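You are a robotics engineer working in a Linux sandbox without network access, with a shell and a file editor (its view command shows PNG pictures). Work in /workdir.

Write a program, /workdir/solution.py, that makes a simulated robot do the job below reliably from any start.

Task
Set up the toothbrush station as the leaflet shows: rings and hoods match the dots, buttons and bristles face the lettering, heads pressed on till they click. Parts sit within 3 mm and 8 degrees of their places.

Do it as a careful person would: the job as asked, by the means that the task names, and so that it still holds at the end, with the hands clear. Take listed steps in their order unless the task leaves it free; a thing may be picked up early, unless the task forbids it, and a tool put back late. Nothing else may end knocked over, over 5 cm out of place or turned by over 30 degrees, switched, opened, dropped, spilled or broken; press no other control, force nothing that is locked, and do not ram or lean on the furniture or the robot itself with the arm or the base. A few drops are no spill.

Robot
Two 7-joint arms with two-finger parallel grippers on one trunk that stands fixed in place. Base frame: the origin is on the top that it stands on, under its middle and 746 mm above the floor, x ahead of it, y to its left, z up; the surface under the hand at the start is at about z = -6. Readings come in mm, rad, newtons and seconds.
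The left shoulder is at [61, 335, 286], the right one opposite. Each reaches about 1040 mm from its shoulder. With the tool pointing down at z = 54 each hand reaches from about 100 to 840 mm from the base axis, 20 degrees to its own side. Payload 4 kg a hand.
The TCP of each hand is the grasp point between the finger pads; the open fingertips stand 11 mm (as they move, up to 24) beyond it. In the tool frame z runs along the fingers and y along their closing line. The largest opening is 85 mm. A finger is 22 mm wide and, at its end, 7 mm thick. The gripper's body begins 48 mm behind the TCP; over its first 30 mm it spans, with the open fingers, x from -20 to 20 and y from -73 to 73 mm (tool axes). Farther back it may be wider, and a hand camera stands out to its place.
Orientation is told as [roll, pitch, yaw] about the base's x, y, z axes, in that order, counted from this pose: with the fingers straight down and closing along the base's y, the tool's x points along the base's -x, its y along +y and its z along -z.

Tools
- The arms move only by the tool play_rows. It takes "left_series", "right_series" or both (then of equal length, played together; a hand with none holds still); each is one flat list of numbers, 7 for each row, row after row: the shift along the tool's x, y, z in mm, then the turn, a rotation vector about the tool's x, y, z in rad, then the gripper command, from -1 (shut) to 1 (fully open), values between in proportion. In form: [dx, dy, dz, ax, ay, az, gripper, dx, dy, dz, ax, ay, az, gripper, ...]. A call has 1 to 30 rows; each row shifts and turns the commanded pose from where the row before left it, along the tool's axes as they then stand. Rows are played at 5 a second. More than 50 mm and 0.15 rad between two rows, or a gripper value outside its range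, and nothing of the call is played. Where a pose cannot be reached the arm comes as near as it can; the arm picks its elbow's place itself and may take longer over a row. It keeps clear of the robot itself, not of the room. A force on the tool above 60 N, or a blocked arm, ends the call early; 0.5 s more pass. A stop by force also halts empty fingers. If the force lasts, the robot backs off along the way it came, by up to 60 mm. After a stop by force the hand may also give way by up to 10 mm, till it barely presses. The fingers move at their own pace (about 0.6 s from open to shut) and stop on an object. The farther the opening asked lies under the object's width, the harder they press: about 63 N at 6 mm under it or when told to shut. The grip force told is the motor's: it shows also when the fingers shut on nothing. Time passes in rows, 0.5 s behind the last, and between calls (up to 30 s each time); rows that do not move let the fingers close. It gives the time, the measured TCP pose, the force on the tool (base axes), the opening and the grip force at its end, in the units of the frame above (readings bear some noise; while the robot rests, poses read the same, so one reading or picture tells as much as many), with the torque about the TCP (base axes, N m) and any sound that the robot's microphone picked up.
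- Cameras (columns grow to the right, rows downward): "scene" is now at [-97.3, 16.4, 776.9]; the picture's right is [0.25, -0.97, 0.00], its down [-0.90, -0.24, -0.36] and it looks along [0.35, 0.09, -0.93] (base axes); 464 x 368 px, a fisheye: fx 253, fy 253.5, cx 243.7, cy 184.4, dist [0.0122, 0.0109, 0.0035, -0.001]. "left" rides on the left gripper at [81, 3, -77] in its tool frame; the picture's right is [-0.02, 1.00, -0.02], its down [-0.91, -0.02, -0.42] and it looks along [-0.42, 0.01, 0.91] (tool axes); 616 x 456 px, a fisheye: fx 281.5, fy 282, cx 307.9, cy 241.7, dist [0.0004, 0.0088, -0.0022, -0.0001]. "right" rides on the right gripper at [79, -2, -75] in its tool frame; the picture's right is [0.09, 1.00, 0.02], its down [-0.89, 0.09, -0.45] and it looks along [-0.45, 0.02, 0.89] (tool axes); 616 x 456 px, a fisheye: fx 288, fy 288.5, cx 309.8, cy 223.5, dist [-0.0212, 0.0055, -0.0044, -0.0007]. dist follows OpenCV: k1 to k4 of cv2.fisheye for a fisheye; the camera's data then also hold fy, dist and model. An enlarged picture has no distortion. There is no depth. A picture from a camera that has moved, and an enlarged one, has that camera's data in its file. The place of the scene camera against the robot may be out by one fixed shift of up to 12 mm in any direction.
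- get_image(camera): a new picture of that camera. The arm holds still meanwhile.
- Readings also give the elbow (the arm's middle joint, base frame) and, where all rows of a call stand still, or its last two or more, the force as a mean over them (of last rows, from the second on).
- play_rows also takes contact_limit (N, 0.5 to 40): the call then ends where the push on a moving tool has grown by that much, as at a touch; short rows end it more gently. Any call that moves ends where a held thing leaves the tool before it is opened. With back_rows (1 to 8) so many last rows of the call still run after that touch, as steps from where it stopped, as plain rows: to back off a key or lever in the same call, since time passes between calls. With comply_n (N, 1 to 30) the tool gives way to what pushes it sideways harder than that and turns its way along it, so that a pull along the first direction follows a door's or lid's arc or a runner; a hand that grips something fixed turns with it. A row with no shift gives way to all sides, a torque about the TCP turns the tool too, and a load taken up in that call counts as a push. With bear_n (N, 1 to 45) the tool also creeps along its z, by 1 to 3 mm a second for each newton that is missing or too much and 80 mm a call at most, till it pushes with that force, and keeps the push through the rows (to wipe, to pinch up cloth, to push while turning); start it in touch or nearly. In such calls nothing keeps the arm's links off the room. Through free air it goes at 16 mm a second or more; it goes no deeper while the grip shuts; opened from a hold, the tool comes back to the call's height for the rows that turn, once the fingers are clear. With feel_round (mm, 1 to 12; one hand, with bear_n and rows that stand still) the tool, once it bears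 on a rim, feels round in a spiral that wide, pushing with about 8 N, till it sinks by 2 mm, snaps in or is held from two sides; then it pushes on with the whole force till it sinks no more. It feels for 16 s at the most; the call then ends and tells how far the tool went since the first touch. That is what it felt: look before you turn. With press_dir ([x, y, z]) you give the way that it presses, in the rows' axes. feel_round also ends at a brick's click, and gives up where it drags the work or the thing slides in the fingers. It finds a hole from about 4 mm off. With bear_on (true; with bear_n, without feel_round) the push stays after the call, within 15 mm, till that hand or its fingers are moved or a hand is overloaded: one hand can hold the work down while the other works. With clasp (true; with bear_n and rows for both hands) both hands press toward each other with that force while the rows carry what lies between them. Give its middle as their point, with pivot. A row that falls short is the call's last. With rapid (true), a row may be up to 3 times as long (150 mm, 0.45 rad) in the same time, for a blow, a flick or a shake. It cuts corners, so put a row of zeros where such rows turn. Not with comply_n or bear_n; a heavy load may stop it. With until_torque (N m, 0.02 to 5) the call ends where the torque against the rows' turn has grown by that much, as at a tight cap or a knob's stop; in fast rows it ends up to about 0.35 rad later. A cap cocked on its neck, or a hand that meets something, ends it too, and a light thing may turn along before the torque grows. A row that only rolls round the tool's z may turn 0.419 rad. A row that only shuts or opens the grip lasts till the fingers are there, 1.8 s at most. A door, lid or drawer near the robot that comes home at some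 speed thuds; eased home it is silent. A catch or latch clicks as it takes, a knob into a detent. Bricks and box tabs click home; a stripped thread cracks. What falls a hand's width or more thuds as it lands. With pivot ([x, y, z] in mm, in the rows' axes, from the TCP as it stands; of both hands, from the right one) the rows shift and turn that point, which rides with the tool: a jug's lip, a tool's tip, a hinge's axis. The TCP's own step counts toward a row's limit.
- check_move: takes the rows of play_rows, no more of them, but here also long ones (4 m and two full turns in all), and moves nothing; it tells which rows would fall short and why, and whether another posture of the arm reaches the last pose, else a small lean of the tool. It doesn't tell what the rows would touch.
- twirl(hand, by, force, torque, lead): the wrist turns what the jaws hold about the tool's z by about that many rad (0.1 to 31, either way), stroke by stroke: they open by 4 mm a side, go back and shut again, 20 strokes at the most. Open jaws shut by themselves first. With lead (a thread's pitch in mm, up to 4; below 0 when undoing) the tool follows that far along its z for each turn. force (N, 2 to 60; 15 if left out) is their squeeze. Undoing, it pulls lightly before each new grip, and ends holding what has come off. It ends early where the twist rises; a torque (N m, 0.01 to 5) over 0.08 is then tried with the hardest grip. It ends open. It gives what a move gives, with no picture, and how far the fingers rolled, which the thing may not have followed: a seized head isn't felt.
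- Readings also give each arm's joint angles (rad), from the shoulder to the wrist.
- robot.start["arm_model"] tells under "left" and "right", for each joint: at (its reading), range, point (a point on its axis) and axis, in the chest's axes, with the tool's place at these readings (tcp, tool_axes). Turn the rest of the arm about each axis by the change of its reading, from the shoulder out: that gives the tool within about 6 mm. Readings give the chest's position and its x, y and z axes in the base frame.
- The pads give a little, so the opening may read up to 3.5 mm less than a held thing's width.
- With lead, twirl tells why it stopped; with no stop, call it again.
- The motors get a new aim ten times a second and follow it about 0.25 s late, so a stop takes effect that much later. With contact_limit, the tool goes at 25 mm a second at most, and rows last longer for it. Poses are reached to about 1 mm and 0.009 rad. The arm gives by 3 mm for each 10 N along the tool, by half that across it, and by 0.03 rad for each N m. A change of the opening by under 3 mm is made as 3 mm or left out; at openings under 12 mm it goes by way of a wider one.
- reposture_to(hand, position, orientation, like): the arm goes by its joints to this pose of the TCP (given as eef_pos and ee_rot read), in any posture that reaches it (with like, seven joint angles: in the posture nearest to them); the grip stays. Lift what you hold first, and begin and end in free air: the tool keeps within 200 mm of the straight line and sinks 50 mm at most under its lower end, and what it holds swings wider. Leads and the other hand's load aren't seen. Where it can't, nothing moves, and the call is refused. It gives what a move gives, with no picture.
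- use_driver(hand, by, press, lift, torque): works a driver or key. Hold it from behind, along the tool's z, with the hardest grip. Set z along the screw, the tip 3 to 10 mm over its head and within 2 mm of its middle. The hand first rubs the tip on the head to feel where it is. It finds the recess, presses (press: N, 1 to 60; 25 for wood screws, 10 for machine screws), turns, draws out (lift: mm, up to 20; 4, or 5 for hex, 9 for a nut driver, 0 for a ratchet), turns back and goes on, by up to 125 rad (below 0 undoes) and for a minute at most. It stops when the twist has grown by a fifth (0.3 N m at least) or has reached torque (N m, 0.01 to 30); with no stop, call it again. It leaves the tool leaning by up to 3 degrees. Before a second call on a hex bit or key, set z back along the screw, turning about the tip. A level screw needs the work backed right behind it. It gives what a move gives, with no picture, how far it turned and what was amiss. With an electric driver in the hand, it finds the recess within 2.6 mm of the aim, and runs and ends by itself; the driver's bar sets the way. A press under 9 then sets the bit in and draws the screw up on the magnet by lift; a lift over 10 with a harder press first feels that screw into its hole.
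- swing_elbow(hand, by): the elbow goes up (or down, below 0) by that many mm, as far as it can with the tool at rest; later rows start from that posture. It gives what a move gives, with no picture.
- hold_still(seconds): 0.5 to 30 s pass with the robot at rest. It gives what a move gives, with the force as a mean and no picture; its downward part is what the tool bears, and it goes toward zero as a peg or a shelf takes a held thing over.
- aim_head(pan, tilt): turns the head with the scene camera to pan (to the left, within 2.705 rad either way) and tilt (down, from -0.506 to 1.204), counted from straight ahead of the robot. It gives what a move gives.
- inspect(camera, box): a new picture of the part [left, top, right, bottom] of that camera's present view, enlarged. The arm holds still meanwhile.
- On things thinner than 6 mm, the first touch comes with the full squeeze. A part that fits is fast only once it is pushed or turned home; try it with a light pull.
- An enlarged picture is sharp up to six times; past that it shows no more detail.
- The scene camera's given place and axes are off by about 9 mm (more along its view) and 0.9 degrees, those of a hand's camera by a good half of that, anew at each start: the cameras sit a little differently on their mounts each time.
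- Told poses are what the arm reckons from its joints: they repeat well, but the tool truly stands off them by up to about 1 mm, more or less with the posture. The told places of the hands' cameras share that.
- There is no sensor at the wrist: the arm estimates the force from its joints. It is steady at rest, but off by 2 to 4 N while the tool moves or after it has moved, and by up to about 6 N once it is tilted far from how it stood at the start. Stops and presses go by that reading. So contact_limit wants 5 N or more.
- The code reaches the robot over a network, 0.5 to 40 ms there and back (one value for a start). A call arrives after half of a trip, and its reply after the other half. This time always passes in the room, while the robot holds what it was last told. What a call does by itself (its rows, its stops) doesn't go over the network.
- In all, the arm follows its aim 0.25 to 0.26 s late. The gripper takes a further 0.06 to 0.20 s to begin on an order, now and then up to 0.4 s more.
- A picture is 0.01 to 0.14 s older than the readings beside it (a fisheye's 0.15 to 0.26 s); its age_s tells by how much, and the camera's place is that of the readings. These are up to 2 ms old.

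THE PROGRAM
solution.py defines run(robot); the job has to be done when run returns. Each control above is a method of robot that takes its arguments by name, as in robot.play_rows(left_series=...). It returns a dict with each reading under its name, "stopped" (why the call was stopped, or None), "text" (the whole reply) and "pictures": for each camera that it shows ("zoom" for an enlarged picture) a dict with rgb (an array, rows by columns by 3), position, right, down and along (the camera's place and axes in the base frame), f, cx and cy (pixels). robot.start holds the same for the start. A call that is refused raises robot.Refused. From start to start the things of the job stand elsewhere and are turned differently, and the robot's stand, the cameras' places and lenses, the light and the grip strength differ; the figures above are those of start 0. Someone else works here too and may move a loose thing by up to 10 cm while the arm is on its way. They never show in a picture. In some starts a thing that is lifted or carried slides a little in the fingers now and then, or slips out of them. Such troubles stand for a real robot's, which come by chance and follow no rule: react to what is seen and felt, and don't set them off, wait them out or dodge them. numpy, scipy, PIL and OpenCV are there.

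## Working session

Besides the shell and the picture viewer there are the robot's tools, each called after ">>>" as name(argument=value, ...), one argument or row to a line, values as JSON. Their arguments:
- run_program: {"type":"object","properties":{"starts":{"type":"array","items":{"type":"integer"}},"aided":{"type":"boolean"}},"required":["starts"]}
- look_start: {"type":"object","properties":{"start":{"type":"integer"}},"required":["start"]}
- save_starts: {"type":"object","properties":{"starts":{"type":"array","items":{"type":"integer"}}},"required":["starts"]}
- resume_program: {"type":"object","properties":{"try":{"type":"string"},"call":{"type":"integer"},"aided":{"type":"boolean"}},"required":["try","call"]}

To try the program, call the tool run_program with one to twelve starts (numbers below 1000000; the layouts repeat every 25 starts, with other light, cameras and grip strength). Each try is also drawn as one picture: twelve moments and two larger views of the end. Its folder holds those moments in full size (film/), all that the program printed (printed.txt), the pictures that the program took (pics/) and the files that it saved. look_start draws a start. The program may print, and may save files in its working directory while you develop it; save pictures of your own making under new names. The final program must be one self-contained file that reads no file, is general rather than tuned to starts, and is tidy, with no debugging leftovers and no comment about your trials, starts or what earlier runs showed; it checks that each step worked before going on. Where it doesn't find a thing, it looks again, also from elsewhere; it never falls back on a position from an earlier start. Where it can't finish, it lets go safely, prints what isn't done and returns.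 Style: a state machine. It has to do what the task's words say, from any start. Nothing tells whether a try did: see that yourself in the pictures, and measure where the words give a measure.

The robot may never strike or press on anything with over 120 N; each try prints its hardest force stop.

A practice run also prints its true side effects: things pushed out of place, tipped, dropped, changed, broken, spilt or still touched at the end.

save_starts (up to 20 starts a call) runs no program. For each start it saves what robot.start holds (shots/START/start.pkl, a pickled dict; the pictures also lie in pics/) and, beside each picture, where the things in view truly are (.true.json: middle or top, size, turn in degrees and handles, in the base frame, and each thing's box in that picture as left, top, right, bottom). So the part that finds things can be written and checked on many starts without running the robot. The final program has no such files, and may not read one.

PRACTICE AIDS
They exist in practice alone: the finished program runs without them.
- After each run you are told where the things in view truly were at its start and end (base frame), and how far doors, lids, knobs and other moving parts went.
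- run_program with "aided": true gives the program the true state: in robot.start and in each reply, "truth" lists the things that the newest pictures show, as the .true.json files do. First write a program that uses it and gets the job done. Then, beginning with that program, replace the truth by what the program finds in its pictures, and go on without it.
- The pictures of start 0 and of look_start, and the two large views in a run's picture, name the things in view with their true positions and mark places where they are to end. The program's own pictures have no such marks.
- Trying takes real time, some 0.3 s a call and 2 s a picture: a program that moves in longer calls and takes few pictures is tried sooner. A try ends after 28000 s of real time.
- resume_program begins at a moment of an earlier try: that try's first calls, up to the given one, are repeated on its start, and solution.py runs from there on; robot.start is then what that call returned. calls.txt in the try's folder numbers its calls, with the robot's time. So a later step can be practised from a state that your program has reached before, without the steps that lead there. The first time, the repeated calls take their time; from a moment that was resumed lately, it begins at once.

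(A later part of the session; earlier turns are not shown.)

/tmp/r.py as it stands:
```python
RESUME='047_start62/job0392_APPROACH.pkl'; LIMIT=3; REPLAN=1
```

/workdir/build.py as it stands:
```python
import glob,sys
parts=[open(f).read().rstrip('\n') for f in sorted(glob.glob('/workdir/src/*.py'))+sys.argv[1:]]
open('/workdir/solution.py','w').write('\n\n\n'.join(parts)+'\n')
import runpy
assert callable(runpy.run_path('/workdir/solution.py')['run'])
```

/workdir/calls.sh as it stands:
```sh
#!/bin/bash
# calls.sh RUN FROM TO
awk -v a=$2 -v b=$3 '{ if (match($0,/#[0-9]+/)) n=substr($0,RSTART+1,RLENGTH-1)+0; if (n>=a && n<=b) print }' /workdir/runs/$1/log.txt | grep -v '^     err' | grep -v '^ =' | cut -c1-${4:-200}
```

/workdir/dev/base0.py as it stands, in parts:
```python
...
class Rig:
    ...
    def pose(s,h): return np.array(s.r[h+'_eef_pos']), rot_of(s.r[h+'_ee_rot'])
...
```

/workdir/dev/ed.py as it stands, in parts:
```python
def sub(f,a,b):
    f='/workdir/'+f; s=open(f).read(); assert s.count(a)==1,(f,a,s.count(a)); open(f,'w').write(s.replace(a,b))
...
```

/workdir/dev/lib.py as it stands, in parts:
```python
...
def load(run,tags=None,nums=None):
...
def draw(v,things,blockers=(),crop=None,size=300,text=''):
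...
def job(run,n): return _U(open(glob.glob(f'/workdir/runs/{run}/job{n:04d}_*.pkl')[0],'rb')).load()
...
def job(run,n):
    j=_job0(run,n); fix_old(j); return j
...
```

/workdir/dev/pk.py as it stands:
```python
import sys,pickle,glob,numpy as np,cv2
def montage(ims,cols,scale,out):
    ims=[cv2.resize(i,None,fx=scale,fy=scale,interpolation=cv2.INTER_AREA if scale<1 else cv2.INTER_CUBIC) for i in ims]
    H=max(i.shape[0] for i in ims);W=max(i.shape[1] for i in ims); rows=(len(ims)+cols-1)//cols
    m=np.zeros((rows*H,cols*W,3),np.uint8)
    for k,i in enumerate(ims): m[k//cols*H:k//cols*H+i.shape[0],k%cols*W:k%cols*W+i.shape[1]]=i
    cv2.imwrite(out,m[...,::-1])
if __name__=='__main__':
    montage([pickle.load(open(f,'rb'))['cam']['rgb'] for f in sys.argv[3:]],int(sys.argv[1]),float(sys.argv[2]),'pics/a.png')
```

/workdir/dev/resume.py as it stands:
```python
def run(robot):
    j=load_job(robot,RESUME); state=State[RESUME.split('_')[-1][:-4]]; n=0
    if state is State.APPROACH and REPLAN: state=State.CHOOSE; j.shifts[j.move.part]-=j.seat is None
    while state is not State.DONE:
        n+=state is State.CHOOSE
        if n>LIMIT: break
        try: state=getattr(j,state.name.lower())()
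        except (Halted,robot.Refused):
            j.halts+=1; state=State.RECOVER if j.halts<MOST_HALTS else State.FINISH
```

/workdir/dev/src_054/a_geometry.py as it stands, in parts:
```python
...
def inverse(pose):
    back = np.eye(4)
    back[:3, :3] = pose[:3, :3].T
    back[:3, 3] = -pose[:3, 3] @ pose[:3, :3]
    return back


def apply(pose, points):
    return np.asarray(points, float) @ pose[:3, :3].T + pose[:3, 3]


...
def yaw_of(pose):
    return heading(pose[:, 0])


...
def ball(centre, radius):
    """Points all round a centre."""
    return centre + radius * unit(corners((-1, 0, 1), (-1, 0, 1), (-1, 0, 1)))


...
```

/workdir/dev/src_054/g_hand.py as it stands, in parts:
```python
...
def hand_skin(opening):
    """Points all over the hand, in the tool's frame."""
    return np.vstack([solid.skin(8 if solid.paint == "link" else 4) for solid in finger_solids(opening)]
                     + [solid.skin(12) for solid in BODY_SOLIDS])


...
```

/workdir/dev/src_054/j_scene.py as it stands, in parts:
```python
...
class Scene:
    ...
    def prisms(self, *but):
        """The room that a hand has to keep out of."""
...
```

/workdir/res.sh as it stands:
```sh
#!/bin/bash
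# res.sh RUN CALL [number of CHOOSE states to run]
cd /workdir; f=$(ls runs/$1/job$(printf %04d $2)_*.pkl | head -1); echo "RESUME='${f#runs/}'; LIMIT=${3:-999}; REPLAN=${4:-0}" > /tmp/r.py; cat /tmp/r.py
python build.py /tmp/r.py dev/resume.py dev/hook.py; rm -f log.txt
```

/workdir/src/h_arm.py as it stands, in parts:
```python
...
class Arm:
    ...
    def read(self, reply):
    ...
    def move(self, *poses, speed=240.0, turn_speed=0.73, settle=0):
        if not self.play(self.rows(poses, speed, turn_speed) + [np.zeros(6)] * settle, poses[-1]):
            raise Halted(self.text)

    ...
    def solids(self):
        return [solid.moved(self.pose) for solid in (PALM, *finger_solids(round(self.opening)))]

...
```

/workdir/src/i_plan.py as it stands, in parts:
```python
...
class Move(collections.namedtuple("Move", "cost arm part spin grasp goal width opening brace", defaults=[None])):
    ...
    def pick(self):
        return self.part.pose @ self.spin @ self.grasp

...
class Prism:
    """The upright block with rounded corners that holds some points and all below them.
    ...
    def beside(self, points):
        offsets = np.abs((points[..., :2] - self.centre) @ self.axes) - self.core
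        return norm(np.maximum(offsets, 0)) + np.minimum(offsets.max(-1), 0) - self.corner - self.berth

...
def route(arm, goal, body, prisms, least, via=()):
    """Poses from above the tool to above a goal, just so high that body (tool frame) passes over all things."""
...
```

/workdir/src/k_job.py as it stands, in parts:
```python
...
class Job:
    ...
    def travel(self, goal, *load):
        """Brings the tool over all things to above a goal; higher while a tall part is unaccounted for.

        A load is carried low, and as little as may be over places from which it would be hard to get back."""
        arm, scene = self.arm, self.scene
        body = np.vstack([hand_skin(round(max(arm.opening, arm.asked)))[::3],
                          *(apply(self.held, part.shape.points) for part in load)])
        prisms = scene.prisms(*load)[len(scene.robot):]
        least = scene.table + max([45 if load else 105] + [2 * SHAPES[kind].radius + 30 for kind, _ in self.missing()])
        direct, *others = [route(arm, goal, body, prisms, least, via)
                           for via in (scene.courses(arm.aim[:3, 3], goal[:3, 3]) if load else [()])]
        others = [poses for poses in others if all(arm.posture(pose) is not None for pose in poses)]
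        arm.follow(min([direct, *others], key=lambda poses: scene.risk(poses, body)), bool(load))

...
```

```bash
cd /workdir && ./calls.sh 055_start62 392 450 290 | grep -v look | head -60
```

```text
>> CHOOSE #392
== #392 timer DETOUR !! left cost 31.5 tilt 0.43 0.43 w 27.8 48 grasp [-3.03 -3.77 79.49] (136.0 429.2 -6.7 | 0.0° lean 0.0°) cpu 6.5
>> APPROACH #392
   #393 644.2 play 1  l [211.1, 309.0, 329.8] [0.0, -0.15, -0.001] F [-0.7, -0.1, 0.7] Tz -0.25 o 47.9 0.0 q [0.5, -0.5, 0.1, 2.1, 0.1, 1.4, 2.8]   
   #394 659.0 repo 0  l [140.4, 432.7, 329.8] [-0.351, 0.246, -0.265] F [-0.6, -0.6, 1.6] Tz 0.13 o 47.9 0.0 q [-0.7, -0.1, 0.1, 2.0, 0.0, 1.7, -2.1]   
   #395 660.7 play 6  l [139.8, 432.2, 159.7] [-0.351, 0.248, -0.265] F [0.2, -0.2, 1.4] Tz -0.13 o 47.9 0.1 q [-0.8, 0.2, 0.0, 2.4, 0.0, 1.0, -2.1]   
 * track timer True [0.92 0.69 0.06] 0.0° [0.74 0.82]  TRUTH-err [-0.  -0.1 -0.1] -0.0° tilt 0
   #397 662.4 play 5  l [140.9, 433.0, 108.0] [-0.351, 0.248, -0.265] F [-0.1, 0.4, 1.6] Tz -0.19 o 47.9 0.1 q [-0.8, 0.3, 0.0, 2.4, 0.0, 0.8, -2.1]   
 * track timer True [-0.31  0.43  0.2 ] 0.0° [0.85 0.79]  TRUTH-err [-0.3  0.3  0.1] -0.0° tilt 0
>> GRASP #398
   #399 663.3 play 1  l [140.9, 434.0, 108.3] [-0.351, 0.246, -0.265] F [0.0, -0.1, 1.8] Tz -0.02 o 47.9 0.1 q [-0.8, 0.3, 0.0, 2.4, 0.0, 0.8, -2.1]   
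   #400 665.4 play 8 {'contact_limit': 8} l [141.2, 433.6, 72.9] [-0.351, 0.248, -0.265] F [-0.2, 0.1, 0.7] Tz 0.14 o 47.9 0.0 q [-0.8, 0.5, 0.0, 2.5, 0.0, 0.6, -2.1]   
   #401 666.8 play 1  l [141.3, 433.6, 72.9] [-0.351, 0.248, -0.265] F [-0.3, 0.1, 0.7] Tz 0.13 o 29.6 25.2 q [-0.8, 0.5, 0.0, 2.5, 0.0, 0.6, -2.1]   
>> LIFT #401
   #402 668.1 play 4  l [141.0, 434.6, 103.2] [-0.351, 0.248, -0.265] F [0.0, -0.4, 0.0] Tz -0.13 o 29.6 24.7 q [-0.8, 0.4, 0.0, 2.4, 0.1, 0.8, -2.1]   
>> CARRY #402
   #404 674.3 play 24  l [149.0, 135.9, 117.3] [-0.347, 0.248, -2.62] F [-1.1, -1.3, 0.0] Tz -0.15 o 29.6 24.5 q [0.7, 0.6, -0.8, 2.2, 0.5, 1.1, -2.5]   
>> AIM #404
   #405 675.4 play 3  l [149.1, 135.7, 115.0] [-0.347, 0.248, -2.618] F [-1.3, -0.7, 0.3] Tz 0.01 o 29.6 24.5 q [0.7, 0.6, -0.8, 2.2, 0.5, 1.1, -2.5]   
 * aim timer foot [-0.4  -0.32 -0.27] rot [-0.93 -0.2   0.  ] [0.82 0.59]  TRUTH-err [ 1.2 -1.4  0.4] -0.0° tilt 1 goal [0. 0. 0.]
>> INSERT #407
   #408 677.1 play 1  l [149.9, 134.4, 114.8] [-0.368, 0.258, -2.621] F [-1.9, -0.7, 0.1] Tz -0.2 o 29.6 24.1 q [0.8, 0.6, -0.8, 2.2, 0.5, 1.1, -2.5]   
   #409 679.9 play 11 {'contact_limit': 8} l [149.4, 134.9, 72.5] [-0.368, 0.258, -2.623] F [-1.5, 0.1, 1.4] Tz 0.09 o 29.6 24.0 q [0.8, 0.7, -0.7, 2.2, 0.6, 1.0, -2.6] stopped in row 11 (left hand): the force on the tool changed by as much as was asked; the commanded pose now lies on the 
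 * insert timer [-0.68  0.57  0.32] RELEASE clicks 0
>> RELEASE #409
   #410 681.0 play 1  l [149.4, 134.9, 72.4] [-0.368, 0.258, -2.623] F [-1.3, 0.0, 1.0] Tz 0.1 o 76.4 0.1 q [0.8, 0.7, -0.7, 2.2, 0.6, 1.0, -2.6]   
   #411 682.6 play 5  l [149.5, 134.9, 111.4] [-0.368, 0.258, -2.623] F [-1.0, -0.9, -0.6] Tz -0.14 o 76.4 0.0 q [0.8, 0.6, -0.8, 2.2, 0.5, 1.1, -2.5]   
>> VERIFY #411
 * track timer True [-0.96  1.04  0.15] -0.0° [0.82 0.82]  TRUTH-err [ 0.  -1.  -0.1] -0.0° tilt 0
>> CHOOSE #412
== #412 timer  right cost 7.7 tilt 0.00 0.00 w 25.0 39 grasp [ 0.    0.   80.54] (149.0 141.0 -6.6 | 30.0° lean 0.1°) cpu 0.8
>> APPROACH #412
   #413 685.1 play 5  l [148.9, 135.6, 329.8] [-0.363, 0.255, -2.621] F [-1.1, -1.0, -1.2] Tz -0.12 o 76.4 0.1 q [0.5, 0.2, -0.9, 1.8, 0.2, 1.7, -2.1]   
   #414 689.2 repo 0  l [280.3, 400.9, 364.5] [0.0, -0.33, -1.574] F [-0.2, 0.3, 0.2] Tz -0.23 o 76.4 0.1 q [-0.6, -0.1, 0.0, 1.8, -0.3, 1.6, -0.9]   
   #415 694.2 repo 0  r [148.7, 140.6, 365.3] [0.001, -0.004, -1.831] F [0.4, -1.3, 0.1] Tz 0.01 o 41.0 0.1 q [1.4, 0.4, -0.0, 1.2, 0.0, 1.6, -0.1]   
   #416 696.4 play 8  r [148.5, 139.6, 120.7] [0.0, 0.003, -1.831] F [-0.4, -0.9, 2.4] Tz 0.03 o 38.4 0.0 q [1.4, 0.6, -0.0, 1.7, 0.0, 0.9, -0.1]   
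 * track timer True [-0.01  0.42  0.12] 0.0° [0.83 0.78]  TRUTH-err [ 0.  -0.6 -0. ] -0.0° tilt 0
   #418 697.8 play 4  r [148.4, 140.8, 99.3] [0.0, 0.003, -1.831] F [-0.9, -1.1, 1.5] Tz -0.01 o 38.4 0.1 q [1.4, 0.6, -0.0, 1.7, 0.0, 0.8, -0.1]   
 * track timer True [0.23 0.49 0.42] -0.0° [0.83 0.83]  TRUTH-err [ 0.2 -0.2  0.4] -0.0° tilt 0
>> GRASP #419
   #420 698.7 play 1  r [148.5, 140.8, 99.5] [0.0, 0.003, -1.831] F [-0.8, -1.1, 1.4] Tz -0.01 o 38.4 0.1 q [1.4, 0.6, -0.0, 1.7, 0.0, 0.8, -0.1]   
   #421 700.5 play 6 {'contact_limit': 8} r [148.5, 141.4, 74.4] [0.0, 0.003, -1.831] F [-0.5, -0.3, 1.3] Tz 0.01 o 38.4 0.1 q [1.4, 0.7, -0.0, 1.7, 0.0, 0.8, -0.1]   
   #422 701.4 play 1  r [148.4, 141.4, 74.3] [0.0, 0.003, -1.831] F [-0.4, -0.5, 1.6] Tz 0.0 o 24.7 16.3 q [1.4, 0.7, -0.0, 1.7, 0.0, 0.7, -0.1]   
>> LIFT #422
   #423 702.7 play 4  r [148.7, 140.5, 104.9] [0.0, 0.003, -1.831] F [-0.1, -0.9, 1.1] Tz -0.1 o 24.7 20.7 q [1.4, 0.6, -0.0, 1.7, 0.0, 0.8, -0.1]   
>> CARRY #423
   #425 705.4 play 9  r [255.1, 6.6, 130.9] [0.003, 0.0, -2.163] F [-0.9, -1.1, 1.1] Tz -0.02 o 24.7 20.6 q [1.1, 0.4, 0.1, 2.0, -0.0, 0.8, -0.0]   
>> AIM #425
   #426 706.6 play 3  r [254.8, 7.1, 129.3] [0.003, 0.0, -2.161] F [-0.4, 1.1, 0.7] Tz 0.02 o 24.7 20.0 q [1.1, 0.4, 0.1, 2.0, -0.0, 0.8, -0.0]   
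 * aim timer foot [ 0.49  0.8  -0.73] rot [-0.46  0.08 -0.  ] [0.9  0.64]  TRUTH-err [-0.2 -0.4  1.1] -0.0° tilt 1 goal [-0.01 -0.49  0.15]
>> INSERT #428
   #429 708.5 play 1  r [254.2, 7.0, 129.5] [-0.005, -0.005, -2.161] F [-0.5, -1.4, 3.2] Tz 0.11 o 24.7 20.0 q [1.1, 0.4, 0.1, 2.0, -0.0, 0.8, -0.0]   
   #430 711.2 play 11 {'contact_limit': 8} r [254.3, 6.9, 86.7] [-0.009, 0.0, -2.163] F [0.7, -1.5, 0.8] Tz 0.16 o 24.7 20.3 q [1.1, 0.5, 0.0, 2.0, -0.1, 0.6, -0.0] stopped in row 11 (right hand): the force on the tool changed by as much as was asked; the commanded pose now lies on the row
 * insert timer [-0.33  0.27  1.18] RELEASE clicks 0
>> RELEASE #430
   #431 712.2 play 1  r [254.2, 6.9, 86.6] [-0.009, 0.0, -2.163] F [0.7, -1.2, 0.1] Tz 0.16 o 33.4 0.0 q [1.1, 0.5, 0.0, 2.0, -0.1, 0.6, -0.0]   
   #432 713.6 play 4  r [254.0, 6.7, 117.7] [-0.009, 0.0, -2.163] F [-0.9, -1.2, 0.2] Tz 0.06 o 33.4 0.1 q [1.1, 0.4, 0.0, 2.0, -0.0, 0.7, -0.0]   
>> VERIFY #432
 * track timer True [-0.89 -0.54  0.26] -0.0° [0.85 0.92]  TRUTH-err [ 0.4 -1.2  0.6] -0.0° tilt 0
>> CHOOSE #433
```

```bash
cd /workdir && ./res.sh 054_start37 541 1 1
```

```text
RESUME='054_start37/job0541_APPROACH.pkl'; LIMIT=1; REPLAN=1
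```

>>> resume_program(
  try="054_start37",
  call=541,
  aided=true,
)

```text
start 37: the program ran to its end; ended at 949 s after 53 calls; force stops 0; side effects: none; picture: runs/056_start37/film.png
truly, at the start (base frame, mm): toothbrush handle middle [230.0, 492.0, 83.0], turned 90.0 degrees; red ring middle [568.0, -167.0, -2.0], turned 98.0 degrees; red hood middle [165.0, 16.0, 8.0], turned 50.0 degrees; toothbrush handle middle [250.0, 437.0, 83.0], turned 55.0 degrees; yellow ring middle [223.0, -312.0, -2.0], turned -38.0 degrees; yellow hood middle [488.0, -165.0, 8.0], turned 105.0 degrees; toothbrush handle middle [270.0, 383.0, 83.0], turned -63.0 degrees; green ring middle [176.0, -321.0, -2.0], turned -63.0 degrees; green hood middle [175.0, -222.0, 8.0], turned -167.0 degrees; toothbrush handle middle [290.0, 328.0, 83.0], turned 53.0 degrees; blue ring middle [409.0, 43.0, -2.0], turned 127.0 degrees; blue hood middle [155.0, -64.0, 8.0], turned -99.0 degrees; rinsing beaker middle [406.0, 374.0, 34.0], turned 20.0 degrees; rinsing beaker middle [503.0, 476.0, 34.0], turned 159.0 degrees; floss tray middle [518.0, -253.0, 11.0], turned -60.0 degrees; sand timer middle [137.0, 430.0, 31.0], turned -119.0 degrees
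truly, at the end (base frame, mm): toothbrush handle middle [220.0, 487.0, 83.0], turned 119.0 degrees; red ring middle [568.0, -167.0, -2.0], turned 98.0 degrees; red hood middle [165.0, 16.0, 8.0], turned 50.0 degrees; toothbrush handle middle [245.0, 436.0, 83.0], turned 118.0 degrees; yellow ring middle [223.0, -312.0, -2.0], turned -38.0 degrees; yellow hood middle [488.0, -165.0, 8.0], turned 105.0 degrees; toothbrush handle middle [275.0, 386.0, 83.0], turned -54.0 degrees; green ring middle [176.0, -321.0, -2.0], turned -63.0 degrees; green hood middle [175.0, -222.0, 8.0], turned -167.0 degrees; toothbrush handle middle [302.0, 336.0, 83.0], turned 113.0 degrees; blue ring middle [409.0, 43.0, -2.0], turned 127.0 degrees; blue hood middle [155.0, -64.0, 8.0], turned -99.0 degrees; rinsing beaker middle [289.0, -59.0, 46.0], turned -59.0 degrees; rinsing beaker middle [307.0, 221.0, 46.0], turned 126.0 degrees; floss tray middle [262.0, 115.0, 23.0], turned 86.0 degrees; sand timer middle [255.0, 9.0, 43.0], turned 147.0 degrees
```

```bash
cd /workdir && ./calls.sh 056_start37 541 750 330 | grep -v "look\|SURV" | awk '/>> EXAMINE/{f=1} !f||/\*/' | head -60
```

```text
>> CHOOSE #541
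== #541 handle WRENCH !! right cost 12.5 tilt 0.50 0.50 w 30.1 44 grasp [ -6.03   0.   120.15] (300.0 332.0 -0.9 | 60.8° lean 0.0°) cpu 4.3
>> WRENCH #541
   #542 837.8 play 1  l [191.9, 274.3, 330.0] [0.002, -0.149, -0.597] F [-0.3, 0.6, -3.6] Tz -0.17 o 43.2 0.0 q [0.2, -0.5, -0.0, 2.1, -0.1, 1.4, -2.8]   
   #543 842.7 repo 0  l [220.8, 489.5, 330.2] [-0.004, 0.002, -1.061] F [0.0, -0.6, 0.2] Tz -0.06 o 43.2 0.1 q [-0.8, -0.2, 0.0, 2.0, 0.0, 1.4, -1.3]   
   #544 844.4 play 6  l [220.1, 489.1, 164.9] [-0.003, 0.002, -1.063] F [0.6, 0.5, -0.3] Tz -0.07 o 43.2 0.1 q [-0.8, 0.0, 0.0, 2.4, 0.0, 0.7, -1.3]   
   #545 845.7 play 4  l [220.8, 488.8, 196.4] [-0.002, 0.002, -1.063] F [-1.4, -0.9, -1.2] Tz -0.12 o 43.2 0.0 q [-0.7, -0.0, 0.0, 2.3, 0.0, 0.9, -1.3]   
   #546 848.8 play 13 {'contact_limit': 8} l [220.7, 489.4, 135.3] [-0.003, 0.002, -1.063] F [0.5, 1.1, -0.2] Tz -0.06 o 43.2 0.1 q [-0.7, 0.1, 0.0, 2.4, -0.0, 0.6, -1.3]   
   #547 850.4 play 1  l [220.8, 489.4, 135.3] [-0.002, 0.002, -1.072] F [0.4, 1.0, -0.1] Tz -0.07 o 28.4 53.3 q [-0.7, 0.1, 0.0, 2.4, -0.0, 0.6, -1.3]   
   #548 855.4 repo 0  r [296.9, 326.2, 365.2] [-0.002, 0.499, -2.079] F [0.7, -0.5, 1.5] Tz -0.1 o 85.3 0.1 q [1.3, 0.6, -0.0, 1.0, 0.1, 1.1, -0.2]   
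   #549 857.1 play 6  r [296.9, 326.5, 198.9] [-0.003, 0.501, -2.079] F [-0.6, 0.2, 1.2] Tz -0.08 o 44.3 0.2 q [1.3, 0.7, 0.0, 1.3, 0.2, 0.6, -0.3]   
   #550 858.2 play 3  r [296.9, 326.8, 197.1] [-0.003, 0.501, -2.079] F [-0.5, -0.1, 1.7] Tz 0.03 o 44.3 0.1 q [1.3, 0.7, 0.0, 1.3, 0.2, 0.6, -0.3]   
   #551 861.9 play 16 {'contact_limit': 8} r [298.0, 327.2, 119.0] [-0.002, 0.501, -2.079] F [-0.7, 0.9, 1.9] Tz -0.12 o 44.3 0.1 q [1.3, 0.8, 0.0, 1.4, 0.2, 0.4, -0.3]   
   #552 863.5 play 1  r [297.1, 327.3, 120.1] [-0.003, 0.501, -2.079] F [-0.7, 0.7, 3.3] Tz -0.15 o 29.9 54.3 q [1.3, 0.8, 0.0, 1.4, 0.2, 0.4, -0.3]   
   #553 870.1 play 30  r [305.4, 329.5, 121.1] [-0.028, 0.459, -1.899] F [-0.6, -0.1, 3.0] Tz -0.73 o 30.2 54.0 q [1.1, 0.8, -0.2, 1.3, 0.2, 0.5, -0.1]   
   #554 876.6 play 30  r [298.5, 326.7, 121.1] [0.003, 0.505, -1.649] F [0.4, -1.9, 5.3] Tz 0.22 o 30.2 54.9 q [0.9, 0.8, -0.4, 1.4, 0.2, 0.5, 0.2]   
   #555 883.1 play 30  r [294.8, 324.0, 120.5] [0.056, 0.522, -1.424] F [0.4, 0.7, 5.3] Tz -0.03 o 30.2 54.4 q [0.8, 0.9, -0.5, 1.4, 0.3, 0.5, 0.4]   
   #556 889.6 play 30  r [302.4, 325.9, 120.4] [-0.005, 0.504, -1.243] F [0.7, 1.0, 2.1] Tz 0.11 o 30.2 54.8 q [0.7, 1.0, -0.7, 1.2, 0.3, 0.7, 0.6]   
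   #557 894.9 play 24  r [303.0, 326.4, 120.2] [-0.004, 0.504, -1.07] F [1.6, 1.4, 2.2] Tz -0.02 o 30.2 55.1 q [0.7, 1.1, -0.8, 1.1, 0.3, 0.8, 0.8]   
   #558 895.8 play 1  r [303.0, 326.3, 120.0] [-0.004, 0.504, -1.07] F [1.1, 1.2, 1.4] Tz 0.02 o 44.3 0.0 q [0.7, 1.1, -0.8, 1.1, 0.3, 0.8, 0.8]   
   #559 897.5 play 5  r [302.9, 326.9, 331.1] [-0.002, 0.499, -1.072] F [-0.1, 0.8, 1.3] Tz 0.06 o 44.3 0.0 q [0.8, 0.9, -0.8, 0.7, 0.2, 1.4, 0.8]   
   #560 904.0 repo 0  r [279.4, -299.6, 365.1] [-0.002, -0.33, 1.574] F [1.0, 0.6, 0.8] Tz 0.05 o 44.3 0.1 q [-0.3, -0.2, 0.0, 1.9, -0.3, 1.5, -1.2]   
   #561 904.9 play 1  l [220.6, 489.2, 135.6] [-0.002, 0.002, -1.072] F [-0.7, 2.4, -1.7] Tz 0.03 o 43.2 0.0 q [-0.7, 0.1, 0.0, 2.4, -0.0, 0.6, -1.3]   
   #562 906.5 play 5  l [219.9, 488.6, 329.9] [0.002, 0.002, -1.07] F [-0.1, 0.6, -1.8] Tz 0.03 o 43.2 0.1 q [-0.8, -0.2, 0.0, 2.0, 0.0, 1.4, -1.3]   
   #563 908.3 repo 0  l [280.7, 399.5, 364.5] [-0.004, -0.328, -1.567] F [-1.2, 0.9, 0.1] Tz -0.13 o 43.2 0.1 q [-0.6, -0.1, 0.0, 1.8, -0.3, 1.6, -0.9]   
 * rack (259.3 412.3 -7.1 | -60.8° lean 0.0°) 
 * examine [('(299.8 332.0 -0.9 | 113.5° lean 0.0°)', ' TRUTH-err [-2.2 -4.  -0.3] 0.5° tilt 0')] rack (259.3 412.3 -7.1 | -60.8° lean 0.0°)
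```

```bash
cd /workdir/dev && cat > t63.py <<'E'
exec(open('lib.py').read())
j=job('056_start37',541); sc=j.scene; m=j.move.brace; arm=m.arm
print(arm.opening,arm.asked,m.opening,m.clearance,m.part.top)
body=hand_skin(43)[::3]
pr=sc.prisms()[len(sc.robot):]
r=route(arm,m.pick,body,pr,sc.table+105)
print([p[:3,3].round() for p in r][-4:], m.pick[:3,3])
for s in m.part.solids(): p=Prism(s.points); print(s.paint,p.top,p.beside(apply(r[-1],body)).min())
E
python t63.py; grep -A3 "#543 " ../runs/056_start37/log.txt | cut -c1-200
```

```text
85.3 85.0 43 61.156687268820605 166.45145145725326
[array([241., 383., 210.]), array([241., 418., 211.]), array([234., 453., 211.]), array([220., 489., 211.])] [220.35 489.04 135.45]
white 132.15961844282555 -13.716111102071634
collar 141.51193653766947 -7.2282789509276615
steel 166.45145145725326 -2.0652126234851536
   #543 842.7 repo 0  l [220.8, 489.5, 330.2] [-0.004, 0.002, -1.061] F [0.0, -0.6, 0.2] Tz -0.06 o 43.2 0.1 q [-0.8, -0.2, 0.0, 2.0, 0.0, 1.4, -1.3]   
   #544 844.4 play 6  l [220.1, 489.1, 164.9] [-0.003, 0.002, -1.063] F [0.6, 0.5, -0.3] Tz -0.07 o 43.2 0.1 q [-0.8, 0.0, 0.0, 2.4, 0.0, 0.7, -1.3]   
     err l WRENCH_handle 6 move 1 -0.2 -0.2 -0.3 0.0 4.0 5.0
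   #545 845.7 play 4  l [220.8, 488.8, 196.4] [-0.002, 0.002, -1.063] F [-1.4, -0.9, -1.2] Tz -0.12 o 43.2 0.0 q [-0.7, -0.0, 0.0, 2.3, 0.0, 0.9, -1.3]   
```

```bash
cd /workdir/dev && python - <<'E'
from ed import *
sub('src/k_job.py','''        body = np.vstack([hand_skin(round(max(arm.opening, arm.asked)))[::3],
                          *(apply(self.held, part.shape.points) for part in load)])
''','''        body = np.vstack([hand_skin(round(opening))[::5] for opening in (arm.opening, arm.asked)]
                         + [apply(self.held, part.shape.points) for part in load])
''')
E
cd .. && python build.py dev/hook.py && rm -f log.txt && df -h /workdir | tail -1 && du -sh runs
```

```text
/dev/vda        252G   24G   58G  29% /
22G	runs
```

>>> run_program(
  starts=[46,148,87,86,38,45],
)

```text
start 46: the program ran to its end; ended at 2082 s after 1184 calls; force stops 0; side effects: none; picture: runs/057_start46/film.png
truly, at the start (base frame, mm): toothbrush handle middle [342.0, 485.0, 83.0], turned 177.0 degrees; red ring middle [240.0, -484.0, -2.0], turned -29.0 degrees; red hood middle [111.0, -111.0, 9.0], turned 5.0 degrees; toothbrush handle middle [334.0, 427.0, 87.0], turned 137.0 degrees; yellow ring middle [434.0, -34.0, -2.0], turned 25.0 degrees; yellow hood middle [180.0, -442.0, 9.0], turned 88.0 degrees; toothbrush handle middle [327.0, 370.0, 83.0], turned 114.0 degrees; green ring middle [320.0, -431.0, -2.0], turned -127.0 degrees; green hood middle [93.0, -189.0, 9.0], turned 138.0 degrees; toothbrush handle middle [319.0, 312.0, 83.0], turned -67.0 degrees; blue ring middle [414.0, -81.0, -2.0], turned 47.0 degrees; blue hood middle [183.0, -11.0, 9.0], turned 16.0 degrees; rinsing beaker middle [426.0, 382.0,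 34.0], turned 119.0 degrees; rinsing beaker middle [628.0, 266.0, 34.0], turned -171.0 degrees; floss tray middle [420.0, -294.0, 11.0], turned -69.0 degrees; sand timer middle [376.0, 274.0, 31.0], turned -24.0 degrees
truly, at the end (base frame, mm): toothbrush handle middle [345.0, 44.0, 90.0], turned -105.0 degrees; red ring middle [358.0, 95.0, 143.0], turned 136.0 degrees; red hood middle [353.0, 94.0, 217.0], turned -104.0 degrees; toothbrush handle middle [319.0, -56.0, 90.0], turned -102.0 degrees; yellow ring middle [479.0, -102.0, -2.0], turned -77.0 degrees; yellow hood middle [180.0, -442.0, 9.0], turned 88.0 degrees; toothbrush handle middle [358.0, 94.0, 90.0], turned -104.0 degrees; green ring middle [331.0, -7.0, 143.0], turned -55.0 degrees; green hood middle [326.0, -4.0, 217.0], turned -105.0 degrees; toothbrush handle middle [331.0, -7.0, 90.0], turned -107.0 degrees; blue ring middle [318.0, -56.0, 143.0], turned 63.0 degrees; blue hood middle [315.0, -54.0, 217.0], turned 76.0 degrees; rinsing beaker middle [275.0, -109.0, 47.0], turned 45.0 degrees; rinsing beaker middle [346.0, 162.0, 47.0], turned 126.0 degrees; floss tray middle [281.0, 67.0, 24.0], turned 76.0 degrees; sand timer middle [255.0, -37.0, 43.0], turned -38.0 degrees
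Not in place: yellow ring, head, yellow hood

start 148: the program ran to its end; ended at 1299 s after 846 calls; force stops 0; side effects: none; picture: runs/057_start148/film.png
truly, at the start (base frame, mm): toothbrush handle middle [846.0, 253.0, 80.0], turned -21.0 degrees; red hood middle [372.0, 184.0, 10.0], turned 121.0 degrees; toothbrush handle middle [792.0, 246.0, 82.0], turned -25.0 degrees; yellow ring middle [479.0, 210.0, 0.0], turned -115.0 degrees; yellow hood middle [159.0, -110.0, 10.0], turned 65.0 degrees; toothbrush handle middle [737.0, 240.0, 80.0], turned -51.0 degrees; green ring middle [252.0, 298.0, 0.0], turned -172.0 degrees; green hood middle [265.0, 225.0, 10.0], turned -144.0 degrees; toothbrush handle middle [683.0, 234.0, 80.0], turned 1.0 degrees; blue hood middle [70.0, 130.0, 10.0], turned 30.0 degrees; rinsing beaker middle [668.0, -21.0, 34.0], turned 113.0 degrees; rinsing beaker middle [786.0, 125.0, 34.0], turned 56.0 degrees; floss tray middle [240.0, -99.0, 12.0], turned 103.0 degrees; sand timer middle [847.0, -4.0, 31.0], turned 109.0 degrees; brush head middle [293.0, 23.0, 44.0], turned 161.0 degrees; brush head middle [209.0, 55.0, 44.0], turned 163.0 degrees
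truly, at the end (base frame, mm): toothbrush handle middle [549.0, 60.0, 86.0], turned -178.0 degrees; red ring middle [599.0, 62.0, 137.0], turned 130.0 degrees; red hood middle [600.0, 66.0, 207.0], turned -179.0 degrees; toothbrush handle middle [599.0, 62.0, 86.0], turned -178.0 degrees; yellow ring middle [550.0, 60.0, 137.0], turned -128.0 degrees; yellow hood middle [549.0, 65.0, 207.0], turned 2.0 degrees; toothbrush handle middle [500.0, 58.0, 86.0], turned -178.0 degrees; green ring middle [500.0, 59.0, 137.0], turned -128.0 degrees; green hood middle [501.0, 62.0, 207.0], turned -178.0 degrees; toothbrush handle middle [452.0, 57.0, 86.0], turned -178.0 degrees; blue ring middle [452.0, 57.0, 137.0], turned 118.0 degrees; blue hood middle [452.0, 61.0, 207.0], turned 2.0 degrees; rinsing beaker middle [394.0, 81.0, 45.0], turned 130.0 degrees; rinsing beaker middle [658.0, 90.0, 45.0], turned 43.0 degrees; floss tray middle [552.0, 122.0, 24.0], turned -178.0 degrees; sand timer middle [453.0, 119.0, 42.0], turned 35.0 degrees
The toothbrush station is set up.

start 87: the program ran to its end; ended at 1329 s after 852 calls; force stops 0; side effects: none; picture: runs/057_start87/film.png
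truly, at the start (base frame, mm): toothbrush handle middle [230.0, 492.0, 83.0], turned 90.0 degrees; red ring middle [568.0, -167.0, -2.0], turned 98.0 degrees; red hood middle [165.0, 16.0, 8.0], turned 50.0 degrees; toothbrush handle middle [250.0, 437.0, 83.0], turned 55.0 degrees; yellow ring middle [223.0, -312.0, -2.0], turned -38.0 degrees; yellow hood middle [488.0, -165.0, 8.0], turned 105.0 degrees; toothbrush handle middle [270.0, 383.0, 83.0], turned -63.0 degrees; green ring middle [176.0, -321.0, -2.0], turned -63.0 degrees; green hood middle [175.0, -222.0, 8.0], turned -167.0 degrees; toothbrush handle middle [290.0, 328.0, 83.0], turned 53.0 degrees; blue ring middle [409.0, 43.0, -2.0], turned 127.0 degrees; blue hood middle [155.0, -64.0, 8.0], turned -99.0 degrees; rinsing beaker middle [406.0, 374.0, 34.0], turned 20.0 degrees; rinsing beaker middle [503.0, 476.0, 34.0], turned 159.0 degrees; floss tray middle [518.0, -253.0, 11.0], turned -60.0 degrees; brush head middle [370.0, -169.0, 43.0], turned -67.0 degrees
truly, at the end (base frame, mm): toothbrush handle middle [327.0, 52.0, 89.0], turned -94.0 degrees; red ring middle [333.0, 155.0, 143.0], turned 130.0 degrees; red hood middle [329.0, 156.0, 217.0], turned 86.0 degrees; toothbrush handle middle [333.0, 156.0, 89.0], turned -94.0 degrees; yellow ring middle [330.0, 103.0, 143.0], turned -91.0 degrees; yellow hood middle [325.0, 104.0, 217.0], turned 86.0 degrees; toothbrush handle middle [329.0, 104.0, 89.0], turned -95.0 degrees; green ring middle [327.0, 52.0, 143.0], turned -138.0 degrees; green hood middle [321.0, 52.0, 217.0], turned -94.0 degrees; toothbrush handle middle [323.0, 0.0, 89.0], turned -94.0 degrees; blue ring middle [323.0, 0.0, 143.0], turned 137.0 degrees; blue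 hood middle [318.0, 0.0, 217.0], turned -94.0 degrees; rinsing beaker middle [290.0, -59.0, 46.0], turned -59.0 degrees; rinsing beaker middle [310.0, 220.0, 46.0], turned 126.0 degrees; floss tray middle [262.0, 115.0, 23.0], turned 86.0 degrees; sand timer middle [254.0, 9.0, 43.0], turned 152.0 degrees
The toothbrush station is set up.

start 86: the program ran to its end; ended at 1415 s after 909 calls; force stops 0; side effects: none; picture: runs/057_start86/film.png
truly, at the start (base frame, mm): toothbrush handle middle [227.0, 442.0, 84.0], turned 140.0 degrees; red ring middle [412.0, -193.0, 1.0], turned -65.0 degrees; red hood middle [237.0, -490.0, 11.0], turned -89.0 degrees; toothbrush handle middle [220.0, 386.0, 83.0], turned 4.0 degrees; yellow ring middle [12.0, -209.0, 1.0], turned -45.0 degrees; yellow hood middle [484.0, -288.0, 11.0], turned -169.0 degrees; toothbrush handle middle [213.0, 330.0, 83.0], turned 74.0 degrees; green ring middle [158.0, -159.0, 1.0], turned -41.0 degrees; green hood middle [507.0, -244.0, 11.0], turned 117.0 degrees; toothbrush handle middle [207.0, 275.0, 86.0], turned 115.0 degrees; blue ring middle [65.0, -120.0, 1.0], turned 45.0 degrees; blue hood middle [182.0, -425.0, 11.0], turned 78.0 degrees; rinsing beaker middle [139.0, 195.0, 36.0], turned 26.0 degrees; rinsing beaker middle [420.0, 440.0, 36.0], turned 86.0 degrees; floss tray middle [465.0, -374.0, 14.0], turned -160.0 degrees; sand timer middle [146.0, 383.0, 33.0], turned -62.0 degrees
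truly, at the end (base frame, mm): toothbrush handle middle [302.0, 84.0, 89.0], turned -83.0 degrees; red ring middle [302.0, 84.0, 141.0], turned -73.0 degrees; red hood middle [298.0, 83.0, 212.0], turned 96.0 degrees; toothbrush handle middle [314.0, -16.0, 89.0], turned -84.0 degrees; yellow ring middle [309.0, 34.0, 141.0], turned 113.0 degrees; yellow hood middle [304.0, 35.0, 212.0], turned -84.0 degrees; toothbrush handle middle [319.0, -65.0, 89.0], turned -84.0 degrees; green ring middle [314.0, -16.0, 141.0], turned -78.0 degrees; green hood middle [310.0, -15.0, 212.0], turned -84.0 degrees; toothbrush handle middle [309.0, 34.0, 89.0], turned -83.0 degrees; blue ring middle [319.0, -65.0, 141.0], turned -7.0 degrees; blue hood middle [314.0, -66.0, 212.0], turned -83.0 degrees; rinsing beaker middle [268.0, 141.0, 48.0], turned -42.0 degrees; rinsing beaker middle [297.0, -127.0, 48.0], turned 2.0 degrees; floss tray middle [243.0, 33.0, 26.0], turned -84.0 degrees; sand timer middle [253.0, -69.0, 45.0], turned -24.0 degrees
The toothbrush station is set up.

start 38: the program ran to its end; ended at 1635 s after 938 calls; force stops 0; side effects: none; picture: runs/057_start38/film.png
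truly, at the start (base frame, mm): toothbrush handle middle [466.0, 468.0, 79.0], turned -59.0 degrees; red ring middle [148.0, -80.0, 0.0], turned -38.0 degrees; red hood middle [287.0, -80.0, 10.0], turned -102.0 degrees; toothbrush handle middle [428.0, 432.0, 78.0], turned -13.0 degrees; yellow ring middle [309.0, -281.0, 6.0], turned -38.0 degrees; yellow hood middle [153.0, -328.0, 10.0], turned 121.0 degrees; toothbrush handle middle [389.0, 395.0, 78.0], turned -130.0 degrees; green ring middle [307.0, -426.0, 0.0], turned 114.0 degrees; green hood middle [331.0, -343.0, 10.0], turned 10.0 degrees; toothbrush handle middle [350.0, 358.0, 78.0], turned 57.0 degrees; blue ring middle [224.0, -320.0, 6.0], turned -15.0 degrees; blue hood middle [130.0, -200.0, 10.0], turned -68.0 degrees; rinsing beaker middle [672.0, 425.0, 33.0], turned 106.0 degrees; rinsing beaker middle [553.0, 433.0, 33.0], turned 73.0 degrees; floss tray middle [421.0, -232.0, 12.0], turned 96.0 degrees; sand timer middle [352.0, 549.0, 30.0], turned 163.0 degrees
truly, at the end (base frame, mm): toothbrush handle middle [385.0, 182.0, 84.0], turned -108.0 degrees; red ring middle [385.0, 182.0, 133.0], turned -11.0 degrees; red hood middle [381.0, 183.0, 201.0], turned 72.0 degrees; toothbrush handle middle [369.0, 137.0, 84.0], turned -108.0 degrees; yellow ring middle [369.0, 137.0, 133.0], turned 7.0 degrees; yellow hood middle [365.0, 139.0, 201.0], turned -108.0 degrees; toothbrush handle middle [355.0, 92.0, 84.0], turned -107.0 degrees; green ring middle [355.0, 92.0, 133.0], turned -122.0 degrees; green hood middle [351.0, 93.0, 201.0], turned 72.0 degrees; toothbrush handle middle [340.0, 47.0, 84.0], turned -109.0 degrees; blue ring middle [339.0, 46.0, 133.0], turned 169.0 degrees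; blue hood middle [335.0, 49.0, 201.0], turned 72.0 degrees; rinsing beaker middle [378.0, 246.0, 45.0], turned 73.0 degrees; rinsing beaker middle [297.0, 0.0, 45.0], turned 10.0 degrees; floss tray middle [312.0, 161.0, 24.0], turned 72.0 degrees; sand timer middle [282.0, 68.0, 42.0], turned 86.0 degrees
The toothbrush station is set up.

start 45: the program ran to its end; ended at 1376 s after 887 calls; force stops 0; side effects: none; picture: runs/057_start45/film.png
truly, at the start (base frame, mm): toothbrush handle middle [248.0, 380.0, 82.0], turned -52.0 degrees; red ring middle [484.0, -243.0, 0.0], turned 60.0 degrees; red hood middle [335.0, -391.0, 20.0], turned 135.0 degrees; toothbrush handle middle [254.0, 325.0, 82.0], turned -66.0 degrees; yellow ring middle [356.0, -343.0, 10.0], turned 179.0 degrees; yellow hood middle [401.0, -283.0, 20.0], turned -79.0 degrees; toothbrush handle middle [261.0, 269.0, 82.0], turned -175.0 degrees; green ring middle [399.0, -359.0, 10.0], turned -169.0 degrees; green hood middle [267.0, -454.0, 10.0], turned 98.0 degrees; toothbrush handle middle [268.0, 214.0, 82.0], turned 20.0 degrees; blue ring middle [433.0, -149.0, 0.0], turned -124.0 degrees; blue hood middle [205.0, -406.0, 10.0], turned 59.0 degrees; rinsing beaker middle [366.0, 359.0, 35.0], turned -24.0 degrees; rinsing beaker middle [181.0, 223.0, 35.0], turned -158.0 degrees; floss tray middle [552.0, -356.0, 13.0], turned 16.0 degrees; sand timer middle [86.0, 22.0, 32.0], turned 137.0 degrees
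truly, at the end (base frame, mm): toothbrush handle middle [321.0, 77.0, 88.0], turned -85.0 degrees; red ring middle [321.0, 77.0, 140.0], turned -159.0 degrees; red hood middle [317.0, 78.0, 211.0], turned -85.0 degrees; toothbrush handle middle [325.0, 27.0, 88.0], turned -86.0 degrees; yellow ring middle [324.0, 27.0, 140.0], turned -159.0 degrees; yellow hood middle [321.0, 27.0, 211.0], turned -85.0 degrees; toothbrush handle middle [329.0, -23.0, 88.0], turned -85.0 degrees; green ring middle [329.0, -23.0, 140.0], turned 1.0 degrees; green hood middle [325.0, -23.0, 211.0], turned -86.0 degrees; toothbrush handle middle [333.0, -73.0, 88.0], turned -86.0 degrees; blue ring middle [333.0, -72.0, 140.0], turned 103.0 degrees; blue hood middle [328.0, -73.0, 211.0], turned -85.0 degrees; rinsing beaker middle [311.0, -134.0, 47.0], turned -87.0 degrees; rinsing beaker middle [290.0, 134.0, 47.0], turned -6.0 degrees; floss tray middle [261.0, 27.0, 25.0], turned 95.0 degrees; sand timer middle [269.0, -75.0, 44.0], turned -174.0 degrees
The toothbrush station is set up.
```

```bash
cd /workdir && python rep.py 057 1500; grep -c leant runs/057_start*/log.txt
```

```text
## 057_start148
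DET#389 handle l27; DET#458 handle l25; wall 1258 cpu 192
## 057_start38
approach>SEARCH#147; found tray (381 -287 -5 | 94/0); choose>SEARCH#564; found blue ring (225 -315 6 | 163/90); DET#582 blue ring r38; choose>SEARCH#635; found yellow ring (306 -279 1 | -40/41); wall 1449 cpu 237
## 057_start45
insert>AIM#205x3; approach>CHOOSE#390; == #390 handle WRENCH right cost 8 tilt 0 0 w 26 40 grasp [ -0 0 117] (257 212 1 | 23/0) cpu 1; insert>AIM#759; grasp>SEARCH#799; found yellow hood (403 -283 5 | 103/0); grasp>SEARCH#825; found yellow hood (404 -284 5 | 103/0); wall 1255 cpu 178
## 057_start46
SLIP carry#142; found timer (221 184 7 | -18/90); DET#181 timer l31; approach>SEARCH#253; found beaker (696 252 -7 | 0/0); == #482 handle WRENCH left cost 7 tilt 0 0 w 26 41 grasp [ 0 -0 121] (330 427 -0 | 136/0) cpu 1
SLIP carry#656; found handle (503 65 6 | -35/90); DET#727 handle l26
SLIP carry#737; verify>SEARCH#741; found handle (430 42 7 | -16/91); DET#785 handle r35
SLIP carry#797; DET#828 handle r24; approach>SEARCH#881; found yellow ring (479 -102 -7 | 0/0); choose>SEARCH#988; found yellow ring (479 -102 -7 | 0/0); choose>SEARCH#1002; found yellow ring (479 -102 -7 | 0/0); wall 1876 cpu 476
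## 057_start86
DET#348 handle l13; DET#372 handle l14; approach>SEARCH#825; found green hood (564 -279 -3 | 116/0); wall 1281 cpu 206
## 057_start87
DET#146 timer l19; wall 1196 cpu 181
runs/057_start148/log.txt:0
runs/057_start38/log.txt:0
runs/057_start45/log.txt:0
runs/057_start46/log.txt:0
runs/057_start86/log.txt:0
runs/057_start87/log.txt:0
```

```bash
cd /workdir/dev && cat > t64.py <<'E'
exec(open('lib.py').read())
import os
print(sorted(os.path.basename(f) for f in glob.glob('../runs/057_start46/job0[89]*'))[-14:], sorted(os.path.basename(f) for f in glob.glob('../runs/057_start46/job10*'))[:4])
j=job('057_start46',int(sorted(glob.glob('../runs/057_start46/job10*'))[0].split('job')[-1][:4])); sc=j.scene
ring=[p for p in sc.parts if str(p)=='yellow ring'][0]; lf=sc.props['leaflet']
print(apply(inverse(lf.pose),ring.middle),lf.scale,lf.pose[:3,3],np.degrees(yaw_of(lf.pose)))
V=load('057_start46',nums=range(1002,1018))
ims=[draw(v,[ring,lf],crop=ball(ring.middle,110),size=380) for v in V[:3]]
cv2.imwrite('/tmp/a.png',np.hstack(ims)[...,::-1])
E
python t64.py; grep -n "leaflet" ../src/b_shapes.py -A3 | head -20
```

```text
['job0897_APPROACH.pkl', 'job0897_CHOOSE.pkl', 'job0913_INSERT.pkl', 'job0918_INSPECT.pkl', 'job0925_APPROACH.pkl', 'job0925_CHOOSE.pkl', 'job0941_INSERT.pkl', 'job0946_APPROACH.pkl', 'job0959_INSERT.pkl', 'job0964_APPROACH.pkl', 'job0977_INSERT.pkl', 'job0982_INSPECT.pkl', 'job0988_CHOOSE.pkl', 'job0988_SEARCH.pkl'] ['job1002_CHOOSE.pkl', 'job1002_SEARCH.pkl', 'job1017_APPROACH.pkl', 'job1017_CHOOSE.pkl']
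89:            "handle": 1, "head": 1, "station": 1, "leaflet": 1}
90-RACK_SOCKETS = np.array([(x, 0.0, 6.0) for x in (-84, -28, 28, 84)])
91-
92-SHAPES = {
--
118:    "leaflet": Shape([Solid("white", corners((-210, 210), (0, 4), [4]), corners((-210, 210), (149, 153), [261])),
119-                      Solid("white", corners((-210, 210), (0, 186), (0, 4)))]),
120-}
121-Traceback (most recent call last):
  File "/workdir/dev/t64.py", line 5, in <module>
    ring=[p for p in sc.parts if str(p)=='yellow ring'][0]; lf=sc.props['leaflet']
         ~~~~~~~~~~~~~~~~~~~~~~~~~~~~~~~~~~~~~~~~~~~~~~^^^
IndexError: list index out of range
```

View /tmp/a.png

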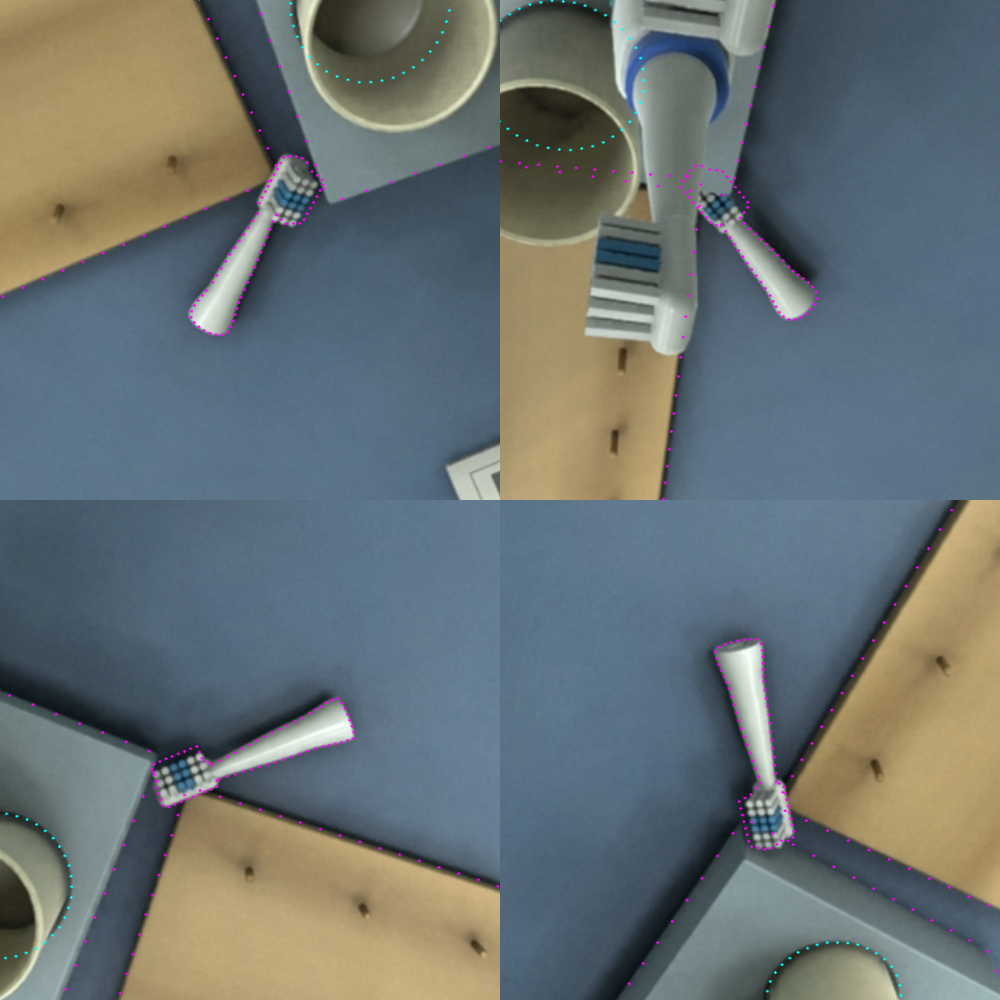

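```bash
cd /workdir/dev && sed -i "s/^j=job.*; sc=j.scene/j=job('057_start46',1017); sc=j.scene/; /^print(sorted/d" t64.py && python t64.py
```

```text
[118.69 -12.18   4.54] 0.9763548991096519 [508.64  13.3   -6.96] -98.41426343974423
```

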